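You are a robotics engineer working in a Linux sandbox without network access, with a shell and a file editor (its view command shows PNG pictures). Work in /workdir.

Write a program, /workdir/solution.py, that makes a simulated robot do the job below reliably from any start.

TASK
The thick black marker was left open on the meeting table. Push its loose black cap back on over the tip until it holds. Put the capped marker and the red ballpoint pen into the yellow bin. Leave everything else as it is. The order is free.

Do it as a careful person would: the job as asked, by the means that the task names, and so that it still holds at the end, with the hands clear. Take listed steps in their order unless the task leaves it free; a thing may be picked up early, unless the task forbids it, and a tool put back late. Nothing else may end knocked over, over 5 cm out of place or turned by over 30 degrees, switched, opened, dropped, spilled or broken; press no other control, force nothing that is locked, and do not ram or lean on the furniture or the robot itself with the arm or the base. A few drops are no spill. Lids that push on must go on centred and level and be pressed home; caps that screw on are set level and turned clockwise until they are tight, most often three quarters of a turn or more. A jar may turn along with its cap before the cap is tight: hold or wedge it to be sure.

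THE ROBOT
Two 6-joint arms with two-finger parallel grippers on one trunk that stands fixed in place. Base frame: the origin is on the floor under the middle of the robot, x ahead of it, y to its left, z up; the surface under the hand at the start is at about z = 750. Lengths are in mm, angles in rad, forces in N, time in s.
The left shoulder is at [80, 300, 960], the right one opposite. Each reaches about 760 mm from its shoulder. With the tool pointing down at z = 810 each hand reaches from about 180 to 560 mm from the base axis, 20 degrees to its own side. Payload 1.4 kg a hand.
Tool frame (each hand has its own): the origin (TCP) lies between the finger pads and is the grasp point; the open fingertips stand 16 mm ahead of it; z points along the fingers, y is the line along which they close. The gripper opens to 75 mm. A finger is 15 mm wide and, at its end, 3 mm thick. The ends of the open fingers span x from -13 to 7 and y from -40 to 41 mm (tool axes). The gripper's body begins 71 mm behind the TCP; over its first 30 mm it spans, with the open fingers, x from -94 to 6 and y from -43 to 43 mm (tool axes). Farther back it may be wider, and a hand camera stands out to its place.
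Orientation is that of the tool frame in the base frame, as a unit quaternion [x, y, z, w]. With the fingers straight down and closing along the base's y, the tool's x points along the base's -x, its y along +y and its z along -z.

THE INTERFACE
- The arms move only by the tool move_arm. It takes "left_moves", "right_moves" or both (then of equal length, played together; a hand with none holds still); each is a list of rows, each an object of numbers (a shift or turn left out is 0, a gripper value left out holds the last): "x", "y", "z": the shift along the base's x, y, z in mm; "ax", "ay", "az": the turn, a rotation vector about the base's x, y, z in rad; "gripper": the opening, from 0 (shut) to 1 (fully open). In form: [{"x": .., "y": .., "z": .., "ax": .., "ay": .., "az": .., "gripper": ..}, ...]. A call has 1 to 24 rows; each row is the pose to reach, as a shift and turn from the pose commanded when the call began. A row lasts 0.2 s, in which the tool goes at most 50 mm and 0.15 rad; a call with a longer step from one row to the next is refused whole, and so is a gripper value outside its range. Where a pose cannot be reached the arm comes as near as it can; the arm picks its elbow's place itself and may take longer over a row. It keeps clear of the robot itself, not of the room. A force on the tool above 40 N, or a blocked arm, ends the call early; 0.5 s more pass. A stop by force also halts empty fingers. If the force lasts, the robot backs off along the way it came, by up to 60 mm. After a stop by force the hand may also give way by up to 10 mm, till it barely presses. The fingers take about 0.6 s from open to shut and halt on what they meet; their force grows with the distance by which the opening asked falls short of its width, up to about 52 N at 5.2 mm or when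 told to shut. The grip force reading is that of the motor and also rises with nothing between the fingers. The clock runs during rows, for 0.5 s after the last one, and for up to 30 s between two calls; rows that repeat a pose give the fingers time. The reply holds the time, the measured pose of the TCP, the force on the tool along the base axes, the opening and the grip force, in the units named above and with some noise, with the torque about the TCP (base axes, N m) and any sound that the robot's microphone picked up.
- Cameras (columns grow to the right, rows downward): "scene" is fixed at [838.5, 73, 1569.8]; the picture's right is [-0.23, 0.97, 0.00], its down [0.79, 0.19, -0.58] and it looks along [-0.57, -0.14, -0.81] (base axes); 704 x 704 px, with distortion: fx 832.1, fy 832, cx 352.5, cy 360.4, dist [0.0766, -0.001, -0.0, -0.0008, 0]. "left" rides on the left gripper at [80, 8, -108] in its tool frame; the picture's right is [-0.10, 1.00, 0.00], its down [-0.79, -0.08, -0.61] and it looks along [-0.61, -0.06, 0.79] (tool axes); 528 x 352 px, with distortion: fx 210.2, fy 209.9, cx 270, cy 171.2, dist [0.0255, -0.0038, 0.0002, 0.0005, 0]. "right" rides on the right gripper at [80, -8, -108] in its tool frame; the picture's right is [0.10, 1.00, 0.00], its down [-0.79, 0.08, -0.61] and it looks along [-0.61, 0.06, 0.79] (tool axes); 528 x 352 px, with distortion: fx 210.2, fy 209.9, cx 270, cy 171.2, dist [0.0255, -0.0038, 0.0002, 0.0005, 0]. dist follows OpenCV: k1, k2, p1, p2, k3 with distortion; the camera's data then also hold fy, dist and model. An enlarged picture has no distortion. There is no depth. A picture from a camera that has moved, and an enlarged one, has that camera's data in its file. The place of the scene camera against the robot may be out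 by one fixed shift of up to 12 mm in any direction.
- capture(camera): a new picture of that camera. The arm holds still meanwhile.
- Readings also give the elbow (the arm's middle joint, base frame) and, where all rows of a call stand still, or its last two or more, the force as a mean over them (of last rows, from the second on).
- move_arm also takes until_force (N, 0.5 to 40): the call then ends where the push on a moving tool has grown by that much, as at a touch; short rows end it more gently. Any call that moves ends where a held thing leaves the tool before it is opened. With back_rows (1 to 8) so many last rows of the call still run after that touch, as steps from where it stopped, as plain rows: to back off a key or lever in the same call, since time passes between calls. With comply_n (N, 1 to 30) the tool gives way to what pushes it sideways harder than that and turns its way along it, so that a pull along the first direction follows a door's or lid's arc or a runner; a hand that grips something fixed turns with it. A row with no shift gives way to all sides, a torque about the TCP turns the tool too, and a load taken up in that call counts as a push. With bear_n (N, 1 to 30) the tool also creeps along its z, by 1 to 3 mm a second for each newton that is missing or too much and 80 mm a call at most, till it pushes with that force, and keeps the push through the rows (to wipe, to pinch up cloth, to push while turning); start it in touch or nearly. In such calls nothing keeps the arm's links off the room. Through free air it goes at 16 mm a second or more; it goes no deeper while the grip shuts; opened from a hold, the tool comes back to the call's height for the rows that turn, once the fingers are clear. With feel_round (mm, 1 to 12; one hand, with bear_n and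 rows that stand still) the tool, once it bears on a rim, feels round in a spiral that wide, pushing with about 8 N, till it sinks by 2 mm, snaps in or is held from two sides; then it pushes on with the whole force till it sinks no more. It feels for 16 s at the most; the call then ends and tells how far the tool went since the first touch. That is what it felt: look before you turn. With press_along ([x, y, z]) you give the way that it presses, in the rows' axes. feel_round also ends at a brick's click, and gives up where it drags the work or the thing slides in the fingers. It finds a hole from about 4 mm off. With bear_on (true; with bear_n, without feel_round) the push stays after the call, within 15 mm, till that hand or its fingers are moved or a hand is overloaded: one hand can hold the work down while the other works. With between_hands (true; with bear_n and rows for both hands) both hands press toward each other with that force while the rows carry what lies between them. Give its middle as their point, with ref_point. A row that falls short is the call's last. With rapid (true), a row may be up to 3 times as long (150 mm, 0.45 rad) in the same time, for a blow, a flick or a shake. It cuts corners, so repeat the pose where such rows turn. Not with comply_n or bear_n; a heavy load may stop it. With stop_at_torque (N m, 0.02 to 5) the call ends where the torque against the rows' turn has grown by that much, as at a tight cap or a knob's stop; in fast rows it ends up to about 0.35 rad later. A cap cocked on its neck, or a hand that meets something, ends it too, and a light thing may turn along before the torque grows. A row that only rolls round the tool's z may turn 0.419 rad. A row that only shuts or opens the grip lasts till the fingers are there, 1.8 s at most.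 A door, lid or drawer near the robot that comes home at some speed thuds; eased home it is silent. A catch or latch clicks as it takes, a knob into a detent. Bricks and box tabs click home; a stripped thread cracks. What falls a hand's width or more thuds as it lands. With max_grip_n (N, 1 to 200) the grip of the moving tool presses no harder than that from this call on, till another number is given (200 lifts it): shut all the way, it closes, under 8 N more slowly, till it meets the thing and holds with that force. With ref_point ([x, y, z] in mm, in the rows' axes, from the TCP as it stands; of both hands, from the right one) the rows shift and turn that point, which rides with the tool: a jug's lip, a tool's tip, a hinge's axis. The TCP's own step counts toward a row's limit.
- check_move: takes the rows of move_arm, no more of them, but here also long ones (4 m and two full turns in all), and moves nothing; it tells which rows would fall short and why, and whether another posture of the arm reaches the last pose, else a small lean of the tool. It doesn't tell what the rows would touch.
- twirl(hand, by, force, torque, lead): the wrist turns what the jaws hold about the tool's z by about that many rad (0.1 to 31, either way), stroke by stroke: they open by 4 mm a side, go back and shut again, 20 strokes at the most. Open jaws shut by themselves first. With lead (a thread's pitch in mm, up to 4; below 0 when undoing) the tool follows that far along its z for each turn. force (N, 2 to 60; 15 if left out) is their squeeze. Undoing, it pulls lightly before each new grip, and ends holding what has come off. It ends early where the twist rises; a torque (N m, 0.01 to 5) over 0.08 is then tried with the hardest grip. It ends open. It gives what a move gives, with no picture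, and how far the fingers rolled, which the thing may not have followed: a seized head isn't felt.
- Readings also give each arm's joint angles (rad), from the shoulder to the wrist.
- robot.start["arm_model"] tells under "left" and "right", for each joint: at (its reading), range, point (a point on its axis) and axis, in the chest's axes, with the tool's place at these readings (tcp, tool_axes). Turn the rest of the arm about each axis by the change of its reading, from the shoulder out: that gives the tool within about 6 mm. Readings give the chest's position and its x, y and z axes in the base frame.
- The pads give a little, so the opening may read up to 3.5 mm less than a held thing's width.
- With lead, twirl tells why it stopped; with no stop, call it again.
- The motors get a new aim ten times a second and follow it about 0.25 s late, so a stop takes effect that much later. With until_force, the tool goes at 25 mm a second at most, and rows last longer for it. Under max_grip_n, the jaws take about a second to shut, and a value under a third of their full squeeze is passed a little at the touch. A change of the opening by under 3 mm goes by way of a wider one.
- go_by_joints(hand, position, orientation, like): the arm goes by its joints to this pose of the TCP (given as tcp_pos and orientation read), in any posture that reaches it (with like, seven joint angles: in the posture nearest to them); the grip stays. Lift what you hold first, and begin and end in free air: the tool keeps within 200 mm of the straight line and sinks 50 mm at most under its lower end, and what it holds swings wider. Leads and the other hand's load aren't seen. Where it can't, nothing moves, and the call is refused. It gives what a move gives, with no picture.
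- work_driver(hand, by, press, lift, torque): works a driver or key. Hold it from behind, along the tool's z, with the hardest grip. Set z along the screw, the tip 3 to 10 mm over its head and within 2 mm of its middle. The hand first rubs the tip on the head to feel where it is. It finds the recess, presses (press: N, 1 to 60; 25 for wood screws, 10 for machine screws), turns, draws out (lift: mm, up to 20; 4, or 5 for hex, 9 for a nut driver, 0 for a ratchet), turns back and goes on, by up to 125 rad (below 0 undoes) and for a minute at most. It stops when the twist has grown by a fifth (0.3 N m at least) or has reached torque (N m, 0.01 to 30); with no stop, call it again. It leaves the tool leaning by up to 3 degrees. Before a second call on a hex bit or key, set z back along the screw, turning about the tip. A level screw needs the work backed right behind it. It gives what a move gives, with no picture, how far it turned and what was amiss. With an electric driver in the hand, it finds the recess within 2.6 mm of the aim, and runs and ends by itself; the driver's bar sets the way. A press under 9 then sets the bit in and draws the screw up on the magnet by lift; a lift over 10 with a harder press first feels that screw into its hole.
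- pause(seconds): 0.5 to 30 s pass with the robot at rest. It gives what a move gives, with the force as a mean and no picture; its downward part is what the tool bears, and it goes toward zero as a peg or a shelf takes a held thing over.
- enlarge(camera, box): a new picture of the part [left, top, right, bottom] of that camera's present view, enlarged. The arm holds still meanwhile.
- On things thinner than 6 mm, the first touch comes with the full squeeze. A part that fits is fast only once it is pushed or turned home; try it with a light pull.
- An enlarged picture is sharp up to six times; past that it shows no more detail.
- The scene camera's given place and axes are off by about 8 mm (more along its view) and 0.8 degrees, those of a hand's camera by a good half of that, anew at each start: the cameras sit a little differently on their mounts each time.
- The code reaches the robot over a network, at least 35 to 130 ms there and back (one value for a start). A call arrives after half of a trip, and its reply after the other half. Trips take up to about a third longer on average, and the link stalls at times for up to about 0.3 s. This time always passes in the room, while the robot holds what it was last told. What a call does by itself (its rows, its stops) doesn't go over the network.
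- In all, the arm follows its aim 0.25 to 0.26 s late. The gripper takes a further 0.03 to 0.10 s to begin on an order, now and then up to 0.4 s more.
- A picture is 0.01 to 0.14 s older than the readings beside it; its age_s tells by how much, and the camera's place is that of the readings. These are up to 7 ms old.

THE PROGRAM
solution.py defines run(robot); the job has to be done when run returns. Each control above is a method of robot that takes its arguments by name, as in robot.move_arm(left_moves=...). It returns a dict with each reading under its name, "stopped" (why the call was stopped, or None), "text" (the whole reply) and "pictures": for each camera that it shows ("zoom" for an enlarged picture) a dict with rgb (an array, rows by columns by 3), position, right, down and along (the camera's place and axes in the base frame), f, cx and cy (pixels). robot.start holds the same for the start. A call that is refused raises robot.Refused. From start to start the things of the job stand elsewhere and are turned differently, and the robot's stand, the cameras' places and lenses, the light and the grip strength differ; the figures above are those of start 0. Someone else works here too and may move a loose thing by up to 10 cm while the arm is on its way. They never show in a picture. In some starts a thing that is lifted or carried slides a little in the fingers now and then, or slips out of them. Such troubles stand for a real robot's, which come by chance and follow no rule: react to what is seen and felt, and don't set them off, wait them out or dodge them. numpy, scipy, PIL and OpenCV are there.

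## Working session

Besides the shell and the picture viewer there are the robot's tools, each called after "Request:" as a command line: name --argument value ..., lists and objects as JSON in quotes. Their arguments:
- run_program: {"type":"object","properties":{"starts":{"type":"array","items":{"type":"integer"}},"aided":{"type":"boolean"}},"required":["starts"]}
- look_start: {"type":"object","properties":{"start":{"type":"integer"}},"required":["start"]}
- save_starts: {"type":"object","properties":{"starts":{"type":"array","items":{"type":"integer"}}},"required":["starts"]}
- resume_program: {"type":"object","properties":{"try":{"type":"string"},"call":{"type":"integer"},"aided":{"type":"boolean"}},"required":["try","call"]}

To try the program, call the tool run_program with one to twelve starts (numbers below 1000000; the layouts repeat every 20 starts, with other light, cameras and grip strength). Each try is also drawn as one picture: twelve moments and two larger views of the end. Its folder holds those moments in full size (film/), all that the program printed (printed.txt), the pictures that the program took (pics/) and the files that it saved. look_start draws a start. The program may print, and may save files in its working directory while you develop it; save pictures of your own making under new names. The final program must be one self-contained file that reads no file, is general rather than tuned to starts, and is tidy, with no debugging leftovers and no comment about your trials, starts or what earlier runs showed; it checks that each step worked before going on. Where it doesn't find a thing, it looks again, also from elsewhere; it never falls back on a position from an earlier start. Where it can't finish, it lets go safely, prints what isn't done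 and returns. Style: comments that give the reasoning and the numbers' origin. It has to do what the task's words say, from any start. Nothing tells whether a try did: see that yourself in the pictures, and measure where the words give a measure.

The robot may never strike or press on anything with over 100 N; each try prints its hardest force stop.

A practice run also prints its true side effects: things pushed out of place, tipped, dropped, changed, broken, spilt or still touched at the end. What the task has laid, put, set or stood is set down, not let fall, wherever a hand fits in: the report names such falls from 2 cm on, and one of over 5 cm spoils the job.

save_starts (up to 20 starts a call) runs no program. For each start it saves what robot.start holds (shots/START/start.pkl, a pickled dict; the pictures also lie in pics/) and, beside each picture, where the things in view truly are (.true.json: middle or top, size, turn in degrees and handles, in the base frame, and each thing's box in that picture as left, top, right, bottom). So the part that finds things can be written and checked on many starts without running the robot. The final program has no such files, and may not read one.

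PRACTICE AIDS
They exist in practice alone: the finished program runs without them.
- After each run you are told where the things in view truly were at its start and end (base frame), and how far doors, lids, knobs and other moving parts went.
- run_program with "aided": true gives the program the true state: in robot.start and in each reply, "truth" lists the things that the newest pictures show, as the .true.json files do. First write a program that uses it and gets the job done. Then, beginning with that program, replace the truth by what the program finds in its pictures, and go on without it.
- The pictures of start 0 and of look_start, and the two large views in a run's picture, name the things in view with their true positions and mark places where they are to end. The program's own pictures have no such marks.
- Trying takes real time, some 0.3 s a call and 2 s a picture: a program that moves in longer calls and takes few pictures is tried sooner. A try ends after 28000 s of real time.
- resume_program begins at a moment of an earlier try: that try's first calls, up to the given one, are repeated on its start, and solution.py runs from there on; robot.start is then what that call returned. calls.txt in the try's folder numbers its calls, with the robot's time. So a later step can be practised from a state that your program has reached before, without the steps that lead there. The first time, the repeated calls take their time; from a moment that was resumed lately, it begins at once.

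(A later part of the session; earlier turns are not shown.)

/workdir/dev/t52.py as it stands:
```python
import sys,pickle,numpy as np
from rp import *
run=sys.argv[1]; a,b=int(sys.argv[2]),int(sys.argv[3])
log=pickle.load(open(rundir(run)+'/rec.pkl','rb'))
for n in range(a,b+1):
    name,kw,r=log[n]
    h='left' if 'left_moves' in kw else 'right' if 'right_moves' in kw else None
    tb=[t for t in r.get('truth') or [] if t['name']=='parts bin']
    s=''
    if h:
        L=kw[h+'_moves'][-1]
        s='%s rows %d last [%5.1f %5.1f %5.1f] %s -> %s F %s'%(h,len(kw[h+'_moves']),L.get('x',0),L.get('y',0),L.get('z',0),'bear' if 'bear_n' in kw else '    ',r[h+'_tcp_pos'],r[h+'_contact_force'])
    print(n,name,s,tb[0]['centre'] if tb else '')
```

Request:
run_program --starts '[17,37,57,77,97,117,10,15]' --aided true

```text
start 17: the program ran to its end; ended at 322 s after 185 calls; force stops 0; side effects: none; picture: runs/034_start17/film.png
truly, at the start (base frame, mm): permanent marker middle [319.0, 202.0, 758.0], turned -97.0 degrees; parts bin middle [509.0, 26.0, 805.0], turned -174.0 degrees; ballpoint pen middle [374.0, -137.0, 755.0], turned -70.0 degrees; pencil middle [460.0, 269.0, 754.0], turned -85.0 degrees; red pen button middle [308.0, -162.0, 755.0], slid to -0.0 (shut 0.0, open 5.0); marker cap middle [301.0, 0.0, 771.0], turned -90.0 degrees; usb charger middle [704.0, 55.0, 685.0], turned -90.0 degrees; cable box lid middle [706.0, 0.0, 748.0], turned to -0.0 degrees (shut 0.0, open 105.0)
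truly, at the end (base frame, mm): permanent marker middle [552.0, 23.0, 765.0], turned 102.0 degrees; parts bin middle [542.0, 51.0, 805.0], turned -173.0 degrees; ballpoint pen middle [545.0, 81.0, 761.0], turned -84.0 degrees; pencil middle [460.0, 269.0, 754.0], turned -85.0 degrees; red pen button middle [475.0, 72.0, 761.0], slid to -0.0 (shut 0.0, open 5.0); marker cap middle [605.0, 36.0, 764.0], turned -78.0 degrees; usb charger middle [704.0, 55.0, 685.0], turned -90.0 degrees; cable box lid middle [706.0, 0.0, 748.0], turned to -0.0 degrees (shut 0.0, open 105.0)
truly, parts that move: red pen button slides from 0 (shut) to 5 (open) mm: -0 at the start, -0 to -0 on the way, -0 at the end; cable box lid turns from 0 (shut) to 105 (open) degrees: -0 at the start, -0 to -0 on the way, -0 at the end
5 DRAG [-55. -26.   0.] [ 24.  62.  26. 181.]
14 DRAGGED [541.0, 51.0, 805.0] -173.0 [140.  66.  66. 139.]
15 Setback: the bin has been moved.

start 37: the program ran to its end; ended at 323 s after 201 calls; force stops 0; side effects: none; picture: runs/034_start37/film.png
truly, at the start (base frame, mm): permanent marker middle [319.0, 202.0, 758.0], turned -97.0 degrees; parts bin middle [509.0, 26.0, 805.0], turned -174.0 degrees; ballpoint pen middle [374.0, -137.0, 755.0], turned -70.0 degrees; pencil middle [460.0, 269.0, 754.0], turned -85.0 degrees; red pen button middle [308.0, -162.0, 755.0], slid to -0.0 (shut 0.0, open 5.0); marker cap middle [301.0, 0.0, 771.0], turned -90.0 degrees; cable box lid middle [706.0, 0.0, 748.0], turned to -0.0 degrees (shut 0.0, open 105.0)
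truly, at the end (base frame, mm): permanent marker middle [473.0, 23.0, 765.0], turned -78.0 degrees; parts bin middle [462.0, 42.0, 805.0], turned -173.0 degrees; ballpoint pen middle [473.0, 82.0, 761.0], turned -88.0 degrees; pencil middle [460.0, 269.0, 754.0], turned -85.0 degrees; red pen button middle [402.0, 79.0, 761.0], slid to -0.0 (shut 0.0, open 5.0); marker cap middle [420.0, 11.0, 764.0], turned 102.0 degrees; usb charger middle [704.0, 55.0, 685.0], turned -90.0 degrees; cable box lid middle [706.0, 0.0, 748.0], turned to -0.0 degrees (shut 0.0, open 105.0)
truly, parts that move: red pen button slides from 0 (shut) to 5 (open) mm: -0 at the start, -0 to -0 on the way, -0 at the end; cable box lid turns from 0 (shut) to 105 (open) degrees: -0 at the start, -0 to -0 on the way, -0 at the end
5 DRAG [-47.  17.   0.] [ 39.  20.  68. 139.]
14 DRAGGED [464.0, 42.0, 805.0] -173.0 [ 42.  23.  66. 139.]
15 Setback: the bin has been moved.

start 57: the program ran to its end; ended at 288 s after 188 calls; force stops 0; side effects: none; picture: runs/034_start57/film.png
truly, at the start (base frame, mm): permanent marker middle [319.0, 202.0, 758.0], turned -97.0 degrees; parts bin middle [509.0, 26.0, 805.0], turned -174.0 degrees; ballpoint pen middle [374.0, -137.0, 755.0], turned -70.0 degrees; pencil middle [460.0, 269.0, 754.0], turned -85.0 degrees; red pen button middle [308.0, -162.0, 755.0], slid to -0.0 (shut 0.0, open 5.0); marker cap middle [301.0, 0.0, 771.0], turned -90.0 degrees; cable box lid middle [706.0, 0.0, 748.0], turned to -0.0 degrees (shut 0.0, open 105.0)
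truly, at the end (base frame, mm): permanent marker middle [486.0, 14.0, 765.0], turned -66.0 degrees; parts bin middle [471.0, 2.0, 805.0], turned -173.0 degrees; ballpoint pen middle [484.0, -19.0, 761.0], turned -81.0 degrees; pencil middle [460.0, 269.0, 754.0], turned -85.0 degrees; red pen button middle [415.0, -31.0, 761.0], slid to -0.0 (shut 0.0, open 5.0); marker cap middle [536.0, 35.0, 764.0], turned -66.0 degrees; usb charger middle [704.0, 55.0, 685.0], turned -90.0 degrees; cable box lid middle [706.0, 0.0, 748.0], turned to -0.0 degrees (shut 0.0, open 105.0)
truly, parts that move: red pen button slides from 0 (shut) to 5 (open) mm: -0 at the start, -0 to -0 on the way, -0 at the end; cable box lid turns from 0 (shut) to 105 (open) degrees: -0 at the start, -0 to -0 on the way, -0 at the end
5 DRAG [-44. -29.   0.] [ 37.  67.  21. 186.]
16 DRAGGED [470.0, -1.0, 805.0] -173.0 [ 43.  67.  23. 182.]
17 Setback: the bin has been moved.
106 Setback: the hand has no room at the cap.

start 77: the program ran to its end; ended at 835 s after 391 calls; force stops 0; side effects: none; picture: runs/034_start77/film.png
truly, at the start (base frame, mm): permanent marker middle [319.0, 202.0, 758.0], turned -97.0 degrees; parts bin middle [509.0, 26.0, 805.0], turned -174.0 degrees; ballpoint pen middle [374.0, -137.0, 755.0], turned -70.0 degrees; pencil middle [460.0, 269.0, 754.0], turned -85.0 degrees; red pen button middle [308.0, -162.0, 755.0], slid to -0.0 (shut 0.0, open 5.0); marker cap middle [301.0, 0.0, 771.0], turned -90.0 degrees; cable box lid middle [706.0, 0.0, 748.0], turned to -0.0 degrees (shut 0.0, open 105.0)
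truly, at the end (base frame, mm): permanent marker middle [296.0, 115.0, 758.0], turned -33.0 degrees; parts bin middle [452.0, -18.0, 805.0], turned -176.0 degrees; ballpoint pen middle [467.0, -46.0, 761.0], turned -94.0 degrees; pencil middle [460.0, 269.0, 754.0], turned -85.0 degrees; marker cap middle [302.0, 159.0, 771.0], turned 51.0 degrees; red pen button middle [396.0, -42.0, 761.0], slid to -0.0 (shut 0.0, open 5.0); cable box lid middle [706.0, 0.0, 748.0], turned to -0.0 degrees (shut 0.0, open 105.0)
truly, parts that move: red pen button slides from 0 (shut) to 5 (open) mm: -0 at the start, -0 to -0 on the way, -0 at the end; cable box lid turns from 0 (shut) to 105 (open) degrees: -0 at the start, -0 to -0 on the way, -0 at the end
5 DRAG [-54. -24.   0.] [ 25.  61.  28. 180.]
16 DRAGGED [440.0, -39.0, 805.0] -173.0 [  4. 101. -11. 217.]
17 Setback: the bin has been moved.
64 Setback: no hand can get at the pen.
77 Setback: no hand can get at the pen.
86 Setback: no hand can get at the pen.
96 Setback: no hand can get at the pen.
108 Setback: no hand can get at the pen.
118 Setback: no hand can get at the pen.
127 Setback: no hand can get at the pen.
168 Setback: the bin has been moved.
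218 Setback: no hand can get at the cap.
227 Setback: no hand can get at the cap.
237 Setback: no hand can get at the cap.
248 Setback: no hand can get at the cap.
259 Setback: no hand can get at the cap.
269 Setback: no hand can get at the cap.
278 Setback: no hand can get at the cap.
289 Setback: no hand can get at the cap.
345 Setback: the left hand meets something on its way down.
354 Setback: the left hand meets something on its way down.
365 Setback: the left hand meets something on its way down.
378 Setback: the left arm was stopped: stopped in row 2 (left hand): the held thing left the tool; the commanded pose is now the measured one.
389 Setback: the left hand meets something on its way down.
391 Not done: the cap is not on the marker.

start 97: the program ran to its end; ended at 274 s after 163 calls; force stops 0; side effects: none; picture: runs/034_start97/film.png
truly, at the start (base frame, mm): permanent marker middle [319.0, 202.0, 758.0], turned -97.0 degrees; parts bin middle [509.0, 26.0, 805.0], turned -174.0 degrees; ballpoint pen middle [374.0, -137.0, 755.0], turned -70.0 degrees; pencil middle [460.0, 269.0, 754.0], turned -85.0 degrees; red pen button middle [308.0, -162.0, 755.0], slid to -0.0 (shut 0.0, open 5.0); marker cap middle [301.0, 0.0, 771.0], turned -90.0 degrees
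truly, at the end (base frame, mm): permanent marker middle [480.0, 50.0, 772.0], turned 114.0 degrees; parts bin middle [462.0, 43.0, 805.0], turned -173.0 degrees; ballpoint pen middle [468.0, 72.0, 761.0], turned -89.0 degrees; pencil middle [460.0, 269.0, 754.0], turned -85.0 degrees; red pen button middle [398.0, 69.0, 761.0], slid to -0.0 (shut 0.0, open 5.0); marker cap middle [526.0, 80.0, 776.0], turned -53.0 degrees; usb charger middle [704.0, 55.0, 685.0], turned -90.0 degrees; cable box lid middle [706.0, 0.0, 748.0], turned to -0.0 degrees (shut 0.0, open 105.0)
truly, parts that move: red pen button slides from 0 (shut) to 5 (open) mm: -0 at the start, -0 to -0 on the way, -0 at the end; cable box lid turns from 0 (shut) to 105 (open) degrees: -0 at the start, -0 to -0 on the way, -0 at the end
5 DRAG [-50.  13.   0.] [ 35.  24.  65. 143.]
15 DRAGGED [463.0, 39.0, 805.0] -174.0 [ 40.  24.  64. 143.]
16 Setback: the bin has been moved.

start 117: the program ran to its end; ended at 260 s after 162 calls; force stops 0; side effects: none; picture: runs/034_start117/film.png
truly, at the start (base frame, mm): permanent marker middle [319.0, 202.0, 758.0], turned -97.0 degrees; parts bin middle [509.0, 26.0, 805.0], turned -174.0 degrees; ballpoint pen middle [374.0, -137.0, 755.0], turned -70.0 degrees; pencil middle [460.0, 269.0, 754.0], turned -85.0 degrees; red pen button middle [308.0, -162.0, 755.0], slid to -0.0 (shut 0.0, open 5.0); marker cap middle [301.0, 0.0, 771.0], turned -90.0 degrees; cable box lid middle [706.0, 0.0, 748.0], turned to -0.0 degrees (shut 0.0, open 105.0)
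truly, at the end (base frame, mm): permanent marker middle [554.0, -57.0, 767.0], turned 66.0 degrees; parts bin middle [540.0, -59.0, 805.0], turned -172.0 degrees; ballpoint pen middle [547.0, -23.0, 761.0], turned -76.0 degrees; pencil middle [460.0, 269.0, 754.0], turned -85.0 degrees; red pen button middle [479.0, -41.0, 761.0], slid to -0.0 (shut 0.0, open 5.0); marker cap middle [603.0, -32.0, 767.0], turned -63.0 degrees; cable box lid middle [706.0, 0.0, 748.0], turned to -0.0 degrees (shut 0.0, open 105.0)
truly, parts that move: red pen button slides from 0 (shut) to 5 (open) mm: -0 at the start, -0 to -0 on the way, -0 at the end; cable box lid turns from 0 (shut) to 105 (open) degrees: -0 at the start, -0 to -0 on the way, -0 at the end
5 DRAG [-50.  12.   0.] [ 34.  25.  63. 144.]
16 DRAGGED [531.0, -59.0, 805.0] -173.0 [111. 137. -30. 247.]
17 Setback: the bin has been moved.

start 10: the program ran to its end; ended at 372 s after 215 calls; force stops 0; side effects: yellow bin was pushed out of place; picture: runs/034_start10/film.png
truly, at the start (base frame, mm): permanent marker middle [369.0, 202.0, 758.0], turned -97.0 degrees; parts bin middle [557.0, -6.0, 805.0], turned -4.0 degrees; ballpoint pen middle [424.0, -137.0, 755.0], turned -70.0 degrees; pencil middle [510.0, 269.0, 754.0], turned -85.0 degrees; red pen button middle [358.0, -162.0, 755.0], slid to -0.0 (shut 0.0, open 5.0); marker cap middle [351.0, 0.0, 771.0], turned -90.0 degrees
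truly, at the end (base frame, mm): permanent marker middle [504.0, -25.0, 765.0], turned -98.0 degrees; parts bin middle [503.0, 7.0, 805.0], turned -5.0 degrees; ballpoint pen middle [516.0, 45.0, 761.0], turned -93.0 degrees; pencil middle [510.0, 269.0, 754.0], turned -85.0 degrees; red pen button middle [446.0, 48.0, 761.0], slid to -0.0 (shut 0.0, open 5.0); marker cap middle [557.0, -34.0, 764.0], turned -98.0 degrees
truly, parts that move: red pen button slides from 0 (shut) to 5 (open) mm: -0 at the start, -0 to -0 on the way, -0 at the end; cable box lid turns from 0 (shut) to 105 (open) degrees: -0 at the start, -0 to -0 on the way, -0 at the end
7 DRAG [-50.  13.   0.] [ 26.  37.  36. 163.]
16 DRAGGED [502.0, 4.0, 805.0] -5.0 [ 21.  38.  32. 165.]
17 Setback: the bin has been moved.

start 15: the program ran to its end; ended at 277 s after 177 calls; force stops 0; side effects: yellow bin was pushed out of place; picture: runs/034_start15/film.png
truly, at the start (base frame, mm): permanent marker middle [319.0, 102.0, 758.0], turned -97.0 degrees; parts bin middle [546.0, -59.0, 805.0], turned 23.0 degrees; ballpoint pen middle [374.0, -237.0, 755.0], turned -70.0 degrees; red pen button middle [308.0, -262.0, 755.0], slid to -0.0 (shut 0.0, open 5.0); pencil middle [460.0, 169.0, 754.0], turned -85.0 degrees; marker cap middle [301.0, -100.0, 771.0], turned -90.0 degrees; ballpoint pen middle [570.0, 595.0, 755.0], turned 169.0 degrees; cable box lid middle [706.0, -100.0, 748.0], turned to -0.0 degrees (shut 0.0, open 105.0); clear pen button middle [584.0, 665.0, 755.0], slid to -0.0 (shut 0.0, open 5.0); ballpoint pen middle [657.0, 618.0, 755.0], turned 26.0 degrees
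truly, at the end (base frame, mm): permanent marker middle [466.0, -127.0, 765.0], turned -66.0 degrees; parts bin middle [464.0, -78.0, 805.0], turned 22.0 degrees; ballpoint pen middle [484.0, -88.0, 761.0], turned -72.0 degrees; marker cap middle [416.0, -151.0, 764.0], turned 114.0 degrees; pencil middle [460.0, 169.0, 754.0], turned -85.0 degrees; red pen button middle [418.0, -111.0, 761.0], slid to -0.0 (shut 0.0, open 5.0); cable box lid middle [706.0, -100.0, 748.0], turned to -0.0 degrees (shut 0.0, open 105.0)
truly, parts that move: red pen button slides from 0 (shut) to 5 (open) mm: -0 at the start, -0 to -0 on the way, -0 at the end; cable box lid turns from 0 (shut) to 105 (open) degrees: -0 at the start, -0 to -0 on the way, -0 at the end; clear pen button slides from 0 (shut) to 5 (open) mm: -0 at the start, -0 to -0 on the way, -0 at the end; white pen button slides from 0 (shut) to 5 (open) mm: -0 at the start, -0 to -0 on the way, -0 at the end
7 DRAG [-79. -19.   0.] [ 33.  68.  27. 130.]
16 DRAGGED [465.0, -81.0, 805.0] 23.0 [ 29.  70.  25. 132.]
17 Setback: the bin has been moved.
```

```bash
cd /workdir && grep -v "fit_on_table\|fit_in_air\|  spot \|-> travel" runs/034_start77/log.txt | cut -c1-210 | head -190
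```

```text
  0    0.0 find_bin
  1    0.0 overlook [514.  42. 816.] 190.0
  3    5.5   -> measure_bin True [508.6 27.6 758.8] hd-174 el0 tilt [ 2.2 -1.8  0. ] TRUE [509.0, 26.0, 805.0] yaw -174.0 tilt 0
  5   11.6   -> find_bin [508.6 27.6 758.8] hd-174 el0 TRUE [509.0, 26.0, 805.0] yaw -174.0 tilt 0
  5   11.6 DRAG [-54. -24.   0.] [ 25.  61.  28. 180.]
 11   24.2   -> shut left 0.3
 13   27.7   -> grip left 54.8
 16   32.8 DRAGGED [440.0, -39.0, 805.0] -173.0 [  4. 101. -11. 217.]
 16   32.8 recover
 16   32.8 put_away pen
 16   32.8 find pen
 17   32.8 Setback: the bin has been moved.
 17   32.8 recover
 17   32.8 find_bin
 18   32.8 overlook [447. -36. 814.] 190.0
 21   42.4   -> measure_bin True [448.8 -36.4 755.3] hd-175 el0 tilt [ 0.8 -0.2  0. ] TRUE [440.0, -39.0, 805.0] yaw -173.0 tilt 0
 24   51.8   -> find_bin [448.8 -36.4 755.3] hd-175 el0 TRUE [440.0, -39.0, 805.0] yaw -173.0 tilt 0
 24   51.8 put_away pen
 24   51.8 find pen
 26   51.8 overlook [350.   0. 750.]
 29   60.8 overlook [350. 200. 750.]
 33   72.2 overlook [ 350. -200.  750.]
 37   78.6   -> confirm True [380.7 -136.1 755.4] hd19 el0 TRUE [374.0, -137.0, 755.0] yaw 109.0 tilt 90
 37   78.6 draw_bin_from pen
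 37   78.6    way_for_bin [0.0 28.0 0.0]
 41   92.8   -> measure_bin True [442.2 -30.0 748.8] hd-174 el0 tilt [0.4 0.9 0. ] TRUE [440.0, -39.0, 805.0] yaw -173.0 tilt 0
 48  103.8   -> touch_down [432.5 -35.2 774.2] hd-174 lean15 vs goal [ 5.3 -3.7  2.7] F [2.7, -4.0, 2.2]
 49  106.6 lift_off left [-36.  -3. 135.]
 55  115.0   -> lift_off [400.7 -33.8 909.0] hd-174 lean16
 55  115.0 find_bin
 57  118.7 overlook [457. -28. 811.] 190.0
 59  124.3   -> measure_bin True [447.4 -28.8 755.7] hd-174 el0 tilt [ 1.5 -0.4  0. ] TRUE [442.0, -31.0, 805.0] yaw -174.0 tilt 0
 61  131.2   -> find_bin [447.4 -28.8 755.7] hd-174 el0 TRUE [442.0, -31.0, 805.0] yaw -174.0 tilt 0
 61  131.2   -> draw_bin_from [447.4 -28.8 755.7] hd-174 el0 TRUE [442.0, -31.0, 805.0] yaw -174.0 tilt 0
 61  131.2 put_away pen
 61  131.2 find pen
 61  131.2 overlook [ 381. -136.  750.]
 64  134.9   -> confirm True [379.8 -132.1 752.0] hd18 el0 TRUE [374.0, -137.0, 755.0] yaw -70.0 tilt 90
 64  134.9 Setback: no hand can get at the pen.
 64  134.9 recover
 65  142.5   -> grip left 29.9
 66  143.9 find_bin
 68  147.2 overlook [452. -28. 811.] 190.0
 71  156.1   -> measure_bin True [447.1 -28.5 754.4] hd-175 el0 tilt [ 0.5 -0.8  0. ] TRUE [442.0, -31.0, 805.0] yaw -174.0 tilt 0
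 74  166.4   -> find_bin [447.1 -28.5 754.4] hd-175 el0 TRUE [442.0, -31.0, 805.0] yaw -174.0 tilt 0
 74  166.4 put_away pen
 74  166.4 find pen
 74  166.4 overlook [ 380. -132.  750.]
 77  169.4   -> confirm True [383.4 -117.9 755.0] hd19 el0 TRUE [374.0, -137.0, 755.0] yaw -70.0 tilt 90
 77  169.4 Setback: no hand can get at the pen.
 77  169.4 recover
 77  169.4 find_bin
 79  179.3 overlook [451. -28. 810.] 190.0
 81  184.7   -> measure_bin True [445.3 -29.5 756.9] hd-174 el0 tilt [ 1.9 -1.2  0. ] TRUE [442.0, -31.0, 805.0] yaw -174.0 tilt 0
 83  191.6   -> find_bin [445.3 -29.5 756.9] hd-174 el0 TRUE [442.0, -31.0, 805.0] yaw -174.0 tilt 0
 83  191.6 put_away pen
 83  191.6 find pen
 83  191.6 overlook [ 383. -118.  750.]
 86  196.9   -> confirm True [380.2 -143.3 756.0] hd20 el0 TRUE [374.0, -137.0, 755.0] yaw -70.0 tilt 90
 86  196.9 Setback: no hand can get at the pen.
 86  196.9 recover
 87  206.2 find_bin
 89  211.1 overlook [450. -29. 812.] 190.0
 91  216.5   -> measure_bin True [444.4 -30.6 756.9] hd-174 el0 tilt [ 2.  -1.5  0. ] TRUE [442.0, -31.0, 805.0] yaw -174.0 tilt 0
 93  224.1   -> find_bin [444.4 -30.6 756.9] hd-174 el0 TRUE [442.0, -31.0, 805.0] yaw -174.0 tilt 0
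 93  224.1 put_away pen
 93  224.1 find pen
 93  224.1 overlook [ 380. -143.  750.]
 96  228.5   -> confirm True [381.9 -133.6 755.1] hd18 el0 TRUE [374.0, -137.0, 755.0] yaw -70.0 tilt 90
 96  228.5 Setback: no hand can get at the pen.
 96  228.5 recover
 97  236.6 find_bin
 99  240.5 overlook [449. -30. 812.] 190.0
102  248.8   -> measure_bin True [447.4 -28.5 754.4] hd-175 el0 tilt [ 0.5 -0.9  0. ] TRUE [442.0, -31.0, 805.0] yaw -174.0 tilt 0
105  258.7   -> find_bin [447.4 -28.5 754.4] hd-175 el0 TRUE [442.0, -31.0, 805.0] yaw -174.0 tilt 0
105  258.7 put_away pen
105  258.7 find pen
105  258.7 overlook [ 382. -134.  750.]
108  262.4   -> confirm True [380.3 -132.4 752.1] hd18 el0 TRUE [374.0, -137.0, 755.0] yaw -70.0 tilt 90
108  262.4 Setback: no hand can get at the pen.
108  262.4 recover
109  273.0 find_bin
111  276.3 overlook [452. -28. 810.] 190.0
113  281.6   -> measure_bin True [445.3 -28.7 757.5] hd-174 el0 tilt [ 1.6 -1.3  0. ] TRUE [442.0, -31.0, 805.0] yaw -174.0 tilt 0
115  288.9   -> find_bin [445.3 -28.7 757.5] hd-174 el0 TRUE [442.0, -31.0, 805.0] yaw -174.0 tilt 0
115  288.9 put_away pen
115  288.9 find pen
115  288.9 overlook [ 380. -132.  750.]
118  292.5   -> confirm True [380.2 -120.1 755.4] hd19 el0 TRUE [374.0, -137.0, 755.0] yaw -70.0 tilt 90
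118  292.5 Setback: no hand can get at the pen.
118  292.5 recover
118  292.5 find_bin
120  304.5 overlook [450. -29. 812.] 190.0
122  309.9   -> measure_bin True [427.7 -34.3 750.0] hd-175 el0 tilt [ 2.3 -0.4  0. ] TRUE [442.0, -31.0, 805.0] yaw -174.0 tilt 0
124  317.0   -> find_bin [427.7 -34.3 750.0] hd-175 el0 TRUE [442.0, -31.0, 805.0] yaw -174.0 tilt 0
124  317.0 put_away pen
124  317.0 find pen
124  317.0 overlook [ 380. -120.  750.]
127  322.3   -> confirm True [382.3 -132.5 759.0] hd18 el0 TRUE [374.0, -137.0, 755.0] yaw -70.0 tilt 90
127  322.3 Setback: no hand can get at the pen.
127  322.3 recover
128  331.5 find_bin
130  336.4 overlook [432. -33. 808.] 190.0
133  344.8   -> measure_bin True [427.1 -14.5 749.8] hd-174 el0 tilt [ 2.3 -1.5  0. ] TRUE [442.0, -31.0, 805.0] yaw -174.0 tilt 0
136  354.9   -> find_bin [427.1 -14.5 749.8] hd-174 el0 TRUE [442.0, -31.0, 805.0] yaw -174.0 tilt 0
136  354.9 put_away pen
136  354.9 find pen
136  354.9 overlook [ 382. -133.  750.]
139  360.3   -> confirm True [387.4 -137.1 758.3] hd18 el0 TRUE [374.0, -137.0, 755.0] yaw -70.0 tilt 90
139  360.3 pick pen right grasp [-29.9 0.0 34.4] hd180 el35 lim 20
143  377.4   -> track 0.90 [372.1 -127.0 764.8] hd18 el0 TRUE [374.0, -137.0, 755.0] yaw -70.0 tilt 90
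145  379.5   -> track 0.89 [368.0 -127.2 766.8] hd18 el0 TRUE [374.0, -137.0, 755.0] yaw -70.0 tilt 90
147  383.0   -> touch_down [326.4 -140.6 778.1] hd-161 lean35 vs goal [0.2 0.9 0.3] F [-0.6, -0.7, 7.7]
149  386.5   -> shut right 12.0
151  388.4   -> check_grasp right True grasp [-30.2 -1.7 34.0] hd-179 el32 held [369.1 -126.6 823.3] hd18 el2 TRUE [372.0, -137.0, 810.0] yaw 123.0 tilt 91
151  388.4 put_away pen
151  388.4    place_in_bin right [-11.2 30.3 12.4] hd170 el-1 room 20.4
154  394.1   -> check_grasp right True grasp [-30.5 -1.6 34.5] hd-179 el32 held [361.3 -18.0 895.3] hd-3 el0 TRUE [368.0, -31.0, 889.0] yaw -92.0 tilt 90
155  394.1   -> measure_bin True [443.6 -8.8 753.2] hd-177 el0 tilt [ 3.7 -1.5  0. ] TRUE [449.0, -22.0, 805.0] yaw -176.0 tilt 0
159  403.2   -> touch_down [418.1 -28.0 780.8] hd175 lean33 vs goal [5.2 2.4 1.9] F [-2.3, -1.7, 4.5]
159  403.2 let_go right [-80.  27. 135.]
160  404.5   -> grip right 25.9
160  404.5 lift_off right [-80.  27. 135.]
163  409.4   -> lift_off [339.7 -1.1 917.5] hd175 lean33
163  409.4   -> let_go [339.7 -1.1 917.5] hd175 lean33
163  409.4 put_away pen
163  409.4 find pen
163  409.4 overlook [462. -36. 750.]
166  411.3   -> confirm True [471.1 -29.3 763.2] hd-5 el0 TRUE [467.0, -46.0, 761.0] yaw -94.0 tilt 90
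166  411.3 put_cap_on
166  411.3 find marker
168  415.1 Setback: the bin has been moved.
168  415.1 recover
168  415.1 find_bin
169  415.1 overlook [436.  -2. 809.] 190.0
171  420.9   -> measure_bin True [435.6 -20.5 748.4] hd-177 el0 tilt [ 2.5 -0.4  0. ] TRUE [452.0, -18.0, 805.0] yaw -176.0 tilt 0
173  428.1   -> find_bin [435.6 -20.5 748.4] hd-177 el0 TRUE [452.0, -18.0, 805.0] yaw -176.0 tilt 0
173  428.1 put_cap_on
173  428.1 find marker
175  428.1 overlook [302. 193. 758.]
178  431.1   -> confirm True [315.0 201.8 757.0] hd-67 el0 TRUE [319.0, 202.0, 758.0] yaw -97.0 tilt 90
178  431.1 pick marker left grasp [-2.0 0.0 7.6] hd180 el0 lim 99
181  436.7   -> track 0.91 [323.7 204.3 752.0] hd-67 el0 TRUE [319.0, 202.0, 758.0] yaw -97.0 tilt 90
183  439.2   -> track 0.83 [323.4 202.6 751.3] hd-66 el0 TRUE [319.0, 202.0, 758.0] yaw -97.0 tilt 90
185  442.7   -> touch_down [323.0 203.5 767.0] hd113 lean0 vs goal [ 0.4 -0.9  8.1] F [-1.3, -0.4, 6.3]
187  447.4   -> shut left 15.8
189  449.3   -> check_grasp left True grasp [-0.7 0.1 15.3] hd-179 el1 held [323.0 202.8 801.9] hd-66 el-1 TRUE [318.0, 201.0, 809.0] yaw -31.0 tilt 90
189  449.3 lay_down left .
192  452.1   -> check_grasp left True grasp [-0.8 0.1 15.5] hd-179 el2 held [320.6 200.6 813.3] hd-100 el0 TRUE [318.0, 201.0, 821.0] yaw -28.0 tilt 89
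194  456.3   -> touch_down [318.9 200.7 767.2] hd80 lean2 vs goal [-1.2 -0.7 -6.7] F [-1.6, 1.7, 2.9]
194  456.3 let_go left [ 0.  0. 55.]
195  457.5   -> grip left 29.8
195  457.5 lift_off left [ 0.  0. 55.]
197  460.2   -> lift_off [321.7 198.7 821.8] hd80 lean2
197  460.2   -> let_go [321.7 198.7 821.8] hd80 lean2
197  460.2 put_cap_on
197  460.2 find marker
198  460.2   -> confirm True [318.4 202.5 750.9] hd-99 el0 TRUE [317.0, 200.0, 758.0] yaw -94.0 tilt 90
198  460.2 pick marker left grasp [-15.6 -0.0 4.3] hd0 el22 lim 99
203  475.5   -> track 0.92 [312.9 199.1 747.2] hd-99 el0 TRUE [317.0, 200.0, 758.0] yaw -94.0 tilt 90
205  477.9   -> track 0.92 [314.9 197.1 747.4] hd-100 el0 TRUE [317.0, 200.0, 758.0] yaw -94.0 tilt 90
208  482.6   -> touch_down [312.3 184.2 763.3] hd-100 lean22 vs goal [-0.3 -0.3  6.1] F [-1.8, 1.4, 6.2]
210  486.5   -> shut left 16.2
212  488.4   -> check_grasp left True grasp [-20.3 0.3 7.5] hd0 el24 held [314.0 198.6 803.1] hd-100 el-1 TRUE [315.0, 200.0, 813.0] yaw -8.0 tilt 90
212  488.4 put_cap_on
212  488.4 find cap
215  492.9 overlook [350.   0. 750.]
218  498.8   -> confirm True [286.3 26.6 766.4] hd0 el-90 TRUE [301.0, 0.0, 771.0] yaw -90.0 tilt 0
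218  498.8 Setback: no hand can get at the cap.
218  498.8 recover
218  498.8 find_bin
220  505.9 overlook [434. -21. 809.] 190.0
222  511.2   -> measure_bin True [455.7 -16.4 758.9] hd-176 el0 tilt [ 2.1 -1.2  0. ] TRUE [452.0, -18.0, 805.0] yaw -176.0 tilt 0
224  518.5   -> find_bin [455.7 -16.4 758.9] hd-176 el0 TRUE [452.0, -18.0, 805.0] yaw -176.0 tilt 0
224  518.5 put_cap_on
224  518.5 find cap
224  518.5 overlook [286.  27. 750.]
227  522.8   -> confirm True [304.3 21.8 762.9] hd0 el-90 TRUE [301.0, 0.0, 771.0] yaw -90.0 tilt 0
227  522.8 Setback: no hand can get at the cap.
227  522.8 recover
228  526.4 find_bin
230  530.3 overlook [462. -16. 814.] 190.0
232  535.7   -> measure_bin True [455.6 -16.2 757.3] hd-176 el0 tilt [ 2.2 -1.1  0. ] TRUE [452.0, -18.0, 805.0] yaw -176.0 tilt 0
234  542.5   -> find_bin [455.6 -16.2 757.3] hd-176 el0 TRUE [452.0, -18.0, 805.0] yaw -176.0 tilt 0
234  542.5 put_cap_on
234  542.5 find cap
234  542.5 overlook [304.  22. 750.]
237  546.9   -> confirm True [305.1 8.9 768.5] hd0 el-90 TRUE [301.0, 0.0, 771.0] yaw -90.0 tilt 0
237  546.9 Setback: no hand can get at the cap.
237  546.9 recover
```

View /workdir/runs/034_start77/film.png

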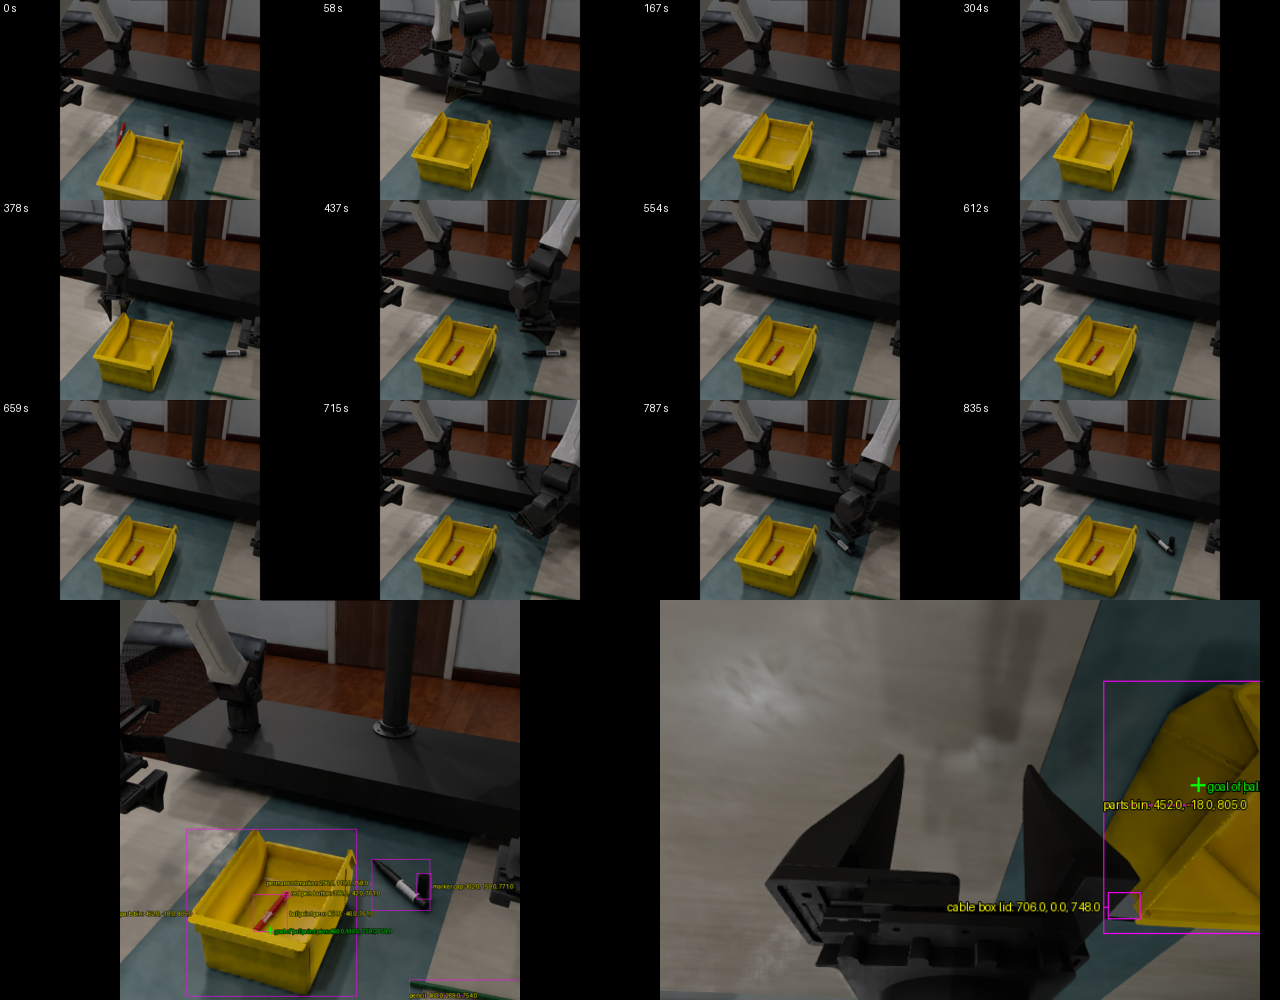

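```bash
cd /workdir && grep -v "fit_on_table\|fit_in_air\|  spot " runs/034_start77/log.txt | cut -c1-210 | awk '$1>=289' | head -150
```

```text
289  681.6   -> confirm True [297.5 20.2 766.1] hd0 el-90 TRUE [301.0, 0.0, 771.0] yaw -90.0 tilt 0
289  681.6 Setback: no hand can get at the cap.
289  681.6 recover
289  681.6 find_bin
290  688.9   -> travel right [394.1 -299.5 883.8] hd-179 lean0 off 5.6
291  688.9 overlook [443.  -2. 809.] 190.0
292  694.3   -> travel right [441.3 -114.5 963.3] hd89 lean31 off 2.0
293  694.3   -> measure_bin True [456.7 -16.6 758.3] hd-176 el0 tilt [ 2.8 -0.6  0. ] TRUE [452.0, -18.0, 805.0] yaw -176.0 tilt 0
294  701.1   -> travel right [398.4 -299.3 886.4] hd-179 lean0 off 2.6
295  701.1   -> find_bin [456.7 -16.6 758.3] hd-176 el0 TRUE [452.0, -18.0, 805.0] yaw -176.0 tilt 0
295  701.1 put_cap_on
295  701.1 find cap
295  701.1 overlook [297.  20. 750.]
296  705.2   -> travel right [292.5 20.5 863.1] hd-165 lean11 off 2.5
298  705.2   -> confirm True [303.4 19.6 767.8] hd0 el-90 TRUE [301.0, 0.0, 771.0] yaw -90.0 tilt 0
298  705.2 lay_down left
299  711.4   -> travel right [398.3 -297.1 884.8] hd-179 lean0 off 2.8
300  714.7   -> travel left [280.4 107.8 828.4] hd-120 lean24 off 2.5
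302  714.7   -> check_grasp left True grasp [-20.2 -0.2 7.4] hd0 el24 held [288.3 120.9 813.3] hd-120 el0 TRUE [288.0, 121.0, 822.0] yaw -34.0 tilt 87
305  719.9   -> touch_down [284.0 105.6 767.6] hd-119 lean24 vs goal [ 1.8 -1.2 -5.9] F [-2.4, 1.0, 6.9]
305  719.9 let_go left [ 0.  0. 55.]
306  721.1   -> grip left 29.8
306  721.1 lift_off left [ 0.  0. 55.]
308  723.8   -> lift_off [283.5 105.5 818.6] hd-119 lean24
308  723.8   -> let_go [283.5 105.5 818.6] hd-119 lean24
308  723.8 pick cap left grasp [-2.0 0.0 13.5] hd180 el75 lim 99
311  739.0   -> travel left [302.1 18.4 835.1] hd45 lean14 off 1.3
313  739.0   -> track 0.81 [305.1 2.4 769.1] hd0 el-90 TRUE [301.0, 0.0, 771.0] yaw -90.0 tilt 0
315  740.7   -> track 0.87 [304.3 0.9 768.3] hd0 el-90 TRUE [301.0, 0.0, 771.0] yaw -90.0 tilt 0
317  742.8   -> track 0.72 [305.0 -1.3 767.5] hd0 el-90 TRUE [301.0, 0.0, 771.0] yaw -90.0 tilt 0
321  748.9   -> shut left 16.6
323  750.8   -> check_grasp left True grasp [-0.7 -0.2 14.8] hd176 el78 held [307.2 -0.4 822.0] hd29 el-86 TRUE [303.0, -1.0, 827.0] yaw -90.0 tilt 2
323  750.8 lay_down left .
325  761.3   -> travel left [292.4 160.8 839.8] hd-175 lean11 off 0.9
327  761.3   -> check_grasp left True grasp [-0.9 -0.1 15.2] hd176 el77 held [290.3 160.3 824.8] hd9 el-89 TRUE [285.0, 157.0, 834.0] yaw 50.0 tilt 5
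329  765.6   -> touch_down [293.3 160.3 776.4] hd-175 lean12 vs goal [ 1.1 -0.2 -9.6] F [-0.3, -0.2, 2.8]
329  765.6 let_go left [ 0.  0. 55.]
330  766.8   -> grip left 30.8
330  766.8 lift_off left [ 0.  0. 55.]
332  769.4   -> lift_off [298.2 158.7 833.3] hd-175 lean11
332  769.4   -> let_go [298.2 158.7 833.3] hd-175 lean11
332  769.4 put_cap_on
332  769.4 find marker
333  769.4   -> confirm False [291.8 118.8 758.4] hd-120 el0 TRUE [299.0, 113.0, 759.0] yaw -34.0 tilt 90
333  769.4 overlook [292. 119. 750.]
334  772.5   -> travel left [325.7 151.4 851.2] hd-135 lean14 off 1.2
336  772.5   -> confirm True [291.1 118.4 754.5] hd-125 el0 TRUE [299.0, 113.0, 759.0] yaw -34.0 tilt 90
336  772.5 pick marker left grasp [-15.6 -0.0 4.3] hd0 el22 lim 99
337  775.5   -> travel left [283.2 109.6 819.0] hd-125 lean21 off 1.7
339  775.5   -> track 0.90 [295.8 113.9 750.0] hd-125 el0 TRUE [299.0, 113.0, 759.0] yaw -34.0 tilt 90
343  780.0   -> track 0.94 [298.2 114.4 748.6] hd-125 el0 TRUE [299.0, 113.0, 759.0] yaw -34.0 tilt 90
345  782.8 Setback: the left hand meets something on its way down.
345  782.8 recover
346  784.1 put_cap_on
346  784.1 find marker
347  784.1   -> confirm True [295.2 114.7 750.3] hd-125 el0 TRUE [299.0, 113.0, 759.0] yaw -34.0 tilt 90
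347  784.1 pick marker left grasp [-15.8 -0.0 5.3] hd0 el16 lim 99
348  786.7   -> travel left [285.5 105.2 812.8] hd-125 lean15 off 3.1
350  786.7   -> track 0.90 [296.2 114.6 748.6] hd-125 el0 TRUE [299.0, 113.0, 759.0] yaw -34.0 tilt 90
352  789.3   -> track 0.91 [297.2 113.9 749.6] hd-125 el0 TRUE [299.0, 113.0, 759.0] yaw -34.0 tilt 90
354  791.9 Setback: the left hand meets something on its way down.
354  791.9 recover
355  793.1 put_cap_on
355  793.1 find marker
356  793.1   -> confirm True [297.1 115.9 749.0] hd-125 el0 TRUE [299.0, 113.0, 759.0] yaw -34.0 tilt 90
356  793.1 pick marker left grasp [-15.6 -0.0 4.3] hd0 el22 lim 99
357  795.4   -> travel left [290.4 106.6 812.7] hd-125 lean21 off 1.8
359  795.4   -> track 0.87 [296.1 114.4 748.6] hd-125 el0 TRUE [299.0, 113.0, 759.0] yaw -34.0 tilt 90
363  800.0   -> track 0.94 [297.4 114.3 748.4] hd-125 el0 TRUE [299.0, 113.0, 759.0] yaw -34.0 tilt 90
365  802.7 Setback: the left hand meets something on its way down.
365  802.7 recover
366  804.0 put_cap_on
366  804.0 find marker
367  804.0   -> confirm True [296.3 115.0 749.4] hd-125 el0 TRUE [299.0, 113.0, 759.0] yaw -34.0 tilt 90
367  804.0 pick marker left grasp [-15.9 -0.0 6.3] hd0 el10 lim 99
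368  806.7   -> travel left [285.5 104.3 811.1] hd-125 lean9 off 3.5
370  806.7   -> track 0.88 [296.8 115.8 748.9] hd-125 el0 TRUE [299.0, 113.0, 759.0] yaw -34.0 tilt 90
372  809.0   -> track 0.87 [299.1 116.2 749.7] hd-125 el0 TRUE [299.0, 113.0, 759.0] yaw -34.0 tilt 90
376  814.5   -> touch_down [291.2 102.9 777.6] hd-125 lean10 vs goal [ 0.5 -1.4 18.9] F [0.4, -2.9, 8.5]
378  818.6    !! move_arm stopped in row 2 (left hand): the held thing left the tool; the commanded pose is now the measured one []
378  818.6 Setback: the left arm was stopped: stopped in row 2 (left hand): the held thing left the tool; the commanded pose is now the measured one.
378  818.6 recover
379  819.8   -> grip left 29.7
380  821.0 put_cap_on
380  821.0 find marker
381  821.0   -> confirm True [294.3 118.5 749.4] hd-124 el0 TRUE [295.0, 115.0, 758.0] yaw -33.0 tilt 90
381  821.0 pick marker left grasp [-15.3 -0.0 3.1] hd0 el28 lim 99
382  824.1   -> travel left [286.2 107.9 813.2] hd-124 lean27 off 1.9
384  824.1   -> track 0.90 [291.6 115.7 749.2] hd-124 el0 TRUE [295.0, 115.0, 758.0] yaw -33.0 tilt 90
387  827.8   -> track 0.95 [293.6 113.2 749.8] hd-125 el0 TRUE [296.0, 115.0, 758.0] yaw -33.0 tilt 90
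389  830.4 Setback: the left hand meets something on its way down.
389  830.4 recover
391  834.9   -> travel left [395.4 301.8 884.4] hd179 lean0 off 3.2
391  834.9 Not done: the cap is not on the marker.
391  834.9 END real 1136 cpu 178
```

```bash
cd /workdir/dev && python t52.py 034_start77 41 56; python t52.py 034_start77 150 168
```

```text
41 capture  [440.0, -39.0, 805.0]
42 move_arm left rows 2 last [ -5.3   7.1   1.3]      -> [390.2, -34.7, 899.5] F [5.2, -4.6, -0.2] [440.0, -39.0, 805.0]
43 move_arm left rows 2 last [  1.1  -0.3   9.0]      -> [392.4, -34.5, 909.2] F [-0.4, -0.4, -1.4] [440.0, -39.0, 805.0]
44 move_arm left rows 5 last [ 14.4   4.1 -82.2]      -> [408.5, -32.1, 840.6] F [-0.6, 0.1, 1.1] [440.0, -39.0, 805.0]
45 move_arm left rows 5 last [ 21.8  -2.1 -55.7]      -> [429.0, -32.6, 783.2] F [-6.0, 4.2, 0.4] [440.0, -39.0, 805.0]
46 move_arm left rows 2 last [ -4.0   3.2  -1.9]      -> [425.0, -29.2, 774.7] F [2.6, -3.2, -0.4] [440.0, -39.0, 805.0]
47 move_arm left rows 2 last [  3.7  -3.6  11.7]      -> [427.9, -31.1, 782.9] F [4.9, -4.6, -2.5] [440.0, -39.0, 805.0]
48 move_arm left rows 8 last [  0.0   0.0   0.0] bear -> [432.5, -35.2, 774.2] F [2.7, -4.0, 2.2] [440.0, -39.0, 805.0]
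49 move_arm left rows 11 last [  0.0  28.0   0.0] bear -> [433.0, -32.1, 772.6] F [1.0, -5.5, 7.8] [440.0, -39.0, 805.0]
50 move_arm left rows 3 last [  1.8  -1.5  14.4]      -> [435.1, -27.8, 773.4] F [0.0, -2.9, 2.2] [441.0, -36.0, 805.0]
51 move_arm left rows 3 last [  0.0  -0.0   8.0]      -> [436.1, -21.0, 773.7] F [4.0, -6.3, -0.2] [442.0, -33.0, 805.0]
52 move_arm left rows 3 last [  0.0  -0.0   8.0]      -> [433.4, -12.6, 774.1] F [3.6, -4.5, -0.8] [442.0, -31.0, 805.0]
53 move_arm left rows 3 last [ -0.0  -0.0   8.0]      -> [428.1, -6.1, 775.3] F [-4.0, 2.7, -1.6] [442.0, -31.0, 805.0]
54 move_arm left rows 3 last [  0.0  -0.0   8.0]      -> [428.7, -5.8, 783.2] F [-1.0, -0.1, -2.2] [442.0, -31.0, 805.0]
55 move_arm left rows 8 last [-32.5 -30.6 124.3]      -> [400.7, -33.8, 909.0] F [0.7, 0.1, -1.1] [442.0, -31.0, 805.0]
56 move_arm left rows 15 last [ -8.8 336.6 -28.0]      -> [394.5, 300.4, 891.7] F [2.7, -0.1, 1.7] [442.0, -31.0, 805.0]
150 move_arm right rows 6 last [  4.8   3.2  64.7]      -> [326.7, -139.5, 833.6] F [0.6, -0.5, -2.4] [449.0, -22.0, 805.0]
151 enlarge  [449.0, -22.0, 805.0]
152 move_arm right rows 17 last [-12.3 122.2  64.8]      -> [317.2, -12.3, 907.3] F [0.4, -0.1, 2.7] [449.0, -22.0, 805.0]
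153 capture  [449.0, -22.0, 805.0]
154 enlarge  [449.0, -22.0, 805.0]
155 capture  [449.0, -22.0, 805.0]
156 move_arm right rows 3 last [ 16.6   9.6  10.1]      -> [332.3, -5.0, 914.5] F [-3.3, -3.9, -1.1] [449.0, -22.0, 805.0]
157 move_arm right rows 6 last [ 38.9 -13.9 -71.8]      -> [372.8, -16.4, 846.4] F [-1.2, 0.3, 2.6] [449.0, -22.0, 805.0]
158 move_arm right rows 5 last [ 43.0 -11.2 -54.8]      -> [413.6, -31.2, 789.2] F [-3.6, -2.4, 2.2] [449.0, -22.0, 805.0]
159 move_arm right rows 8 last [  0.0   0.0   0.0] bear -> [418.1, -28.0, 780.8] F [-2.3, -1.7, 4.5] [449.0, -22.0, 805.0]
160 move_arm right rows 2 last [  0.0   0.0   0.0]      -> [420.1, -29.7, 781.9] F [-2.2, -0.9, 5.5] [452.0, -18.0, 805.0]
161 move_arm right rows 3 last [  1.2   1.2  16.2]      -> [419.1, -29.4, 783.4] F [0.4, -0.5, -1.5] [452.0, -18.0, 805.0]
162 move_arm right rows 3 last [  0.5   0.5   9.9]      -> [415.7, -30.7, 789.8] F [2.9, 3.8, -2.7] [452.0, -18.0, 805.0]
163 move_arm right rows 9 last [-76.5  29.3 127.6]      -> [339.7, -1.1, 917.5] F [2.3, 4.2, -0.5] [452.0, -18.0, 805.0]
164 move_arm right rows 6 last [108.5 -32.9 -16.7]      -> [447.8, -33.9, 911.2] F [-10.4, -7.6, -2.8] [452.0, -18.0, 805.0]
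165 capture  [452.0, -18.0, 805.0]
166 enlarge  [452.0, -18.0, 805.0]
167 move_arm right rows 12 last [-49.1 -265.6 -28.0]      -> [402.1, -298.8, 882.9] F [1.3, 0.4, 1.3] [452.0, -18.0, 805.0]
168 capture  [452.0, -18.0, 805.0]
```

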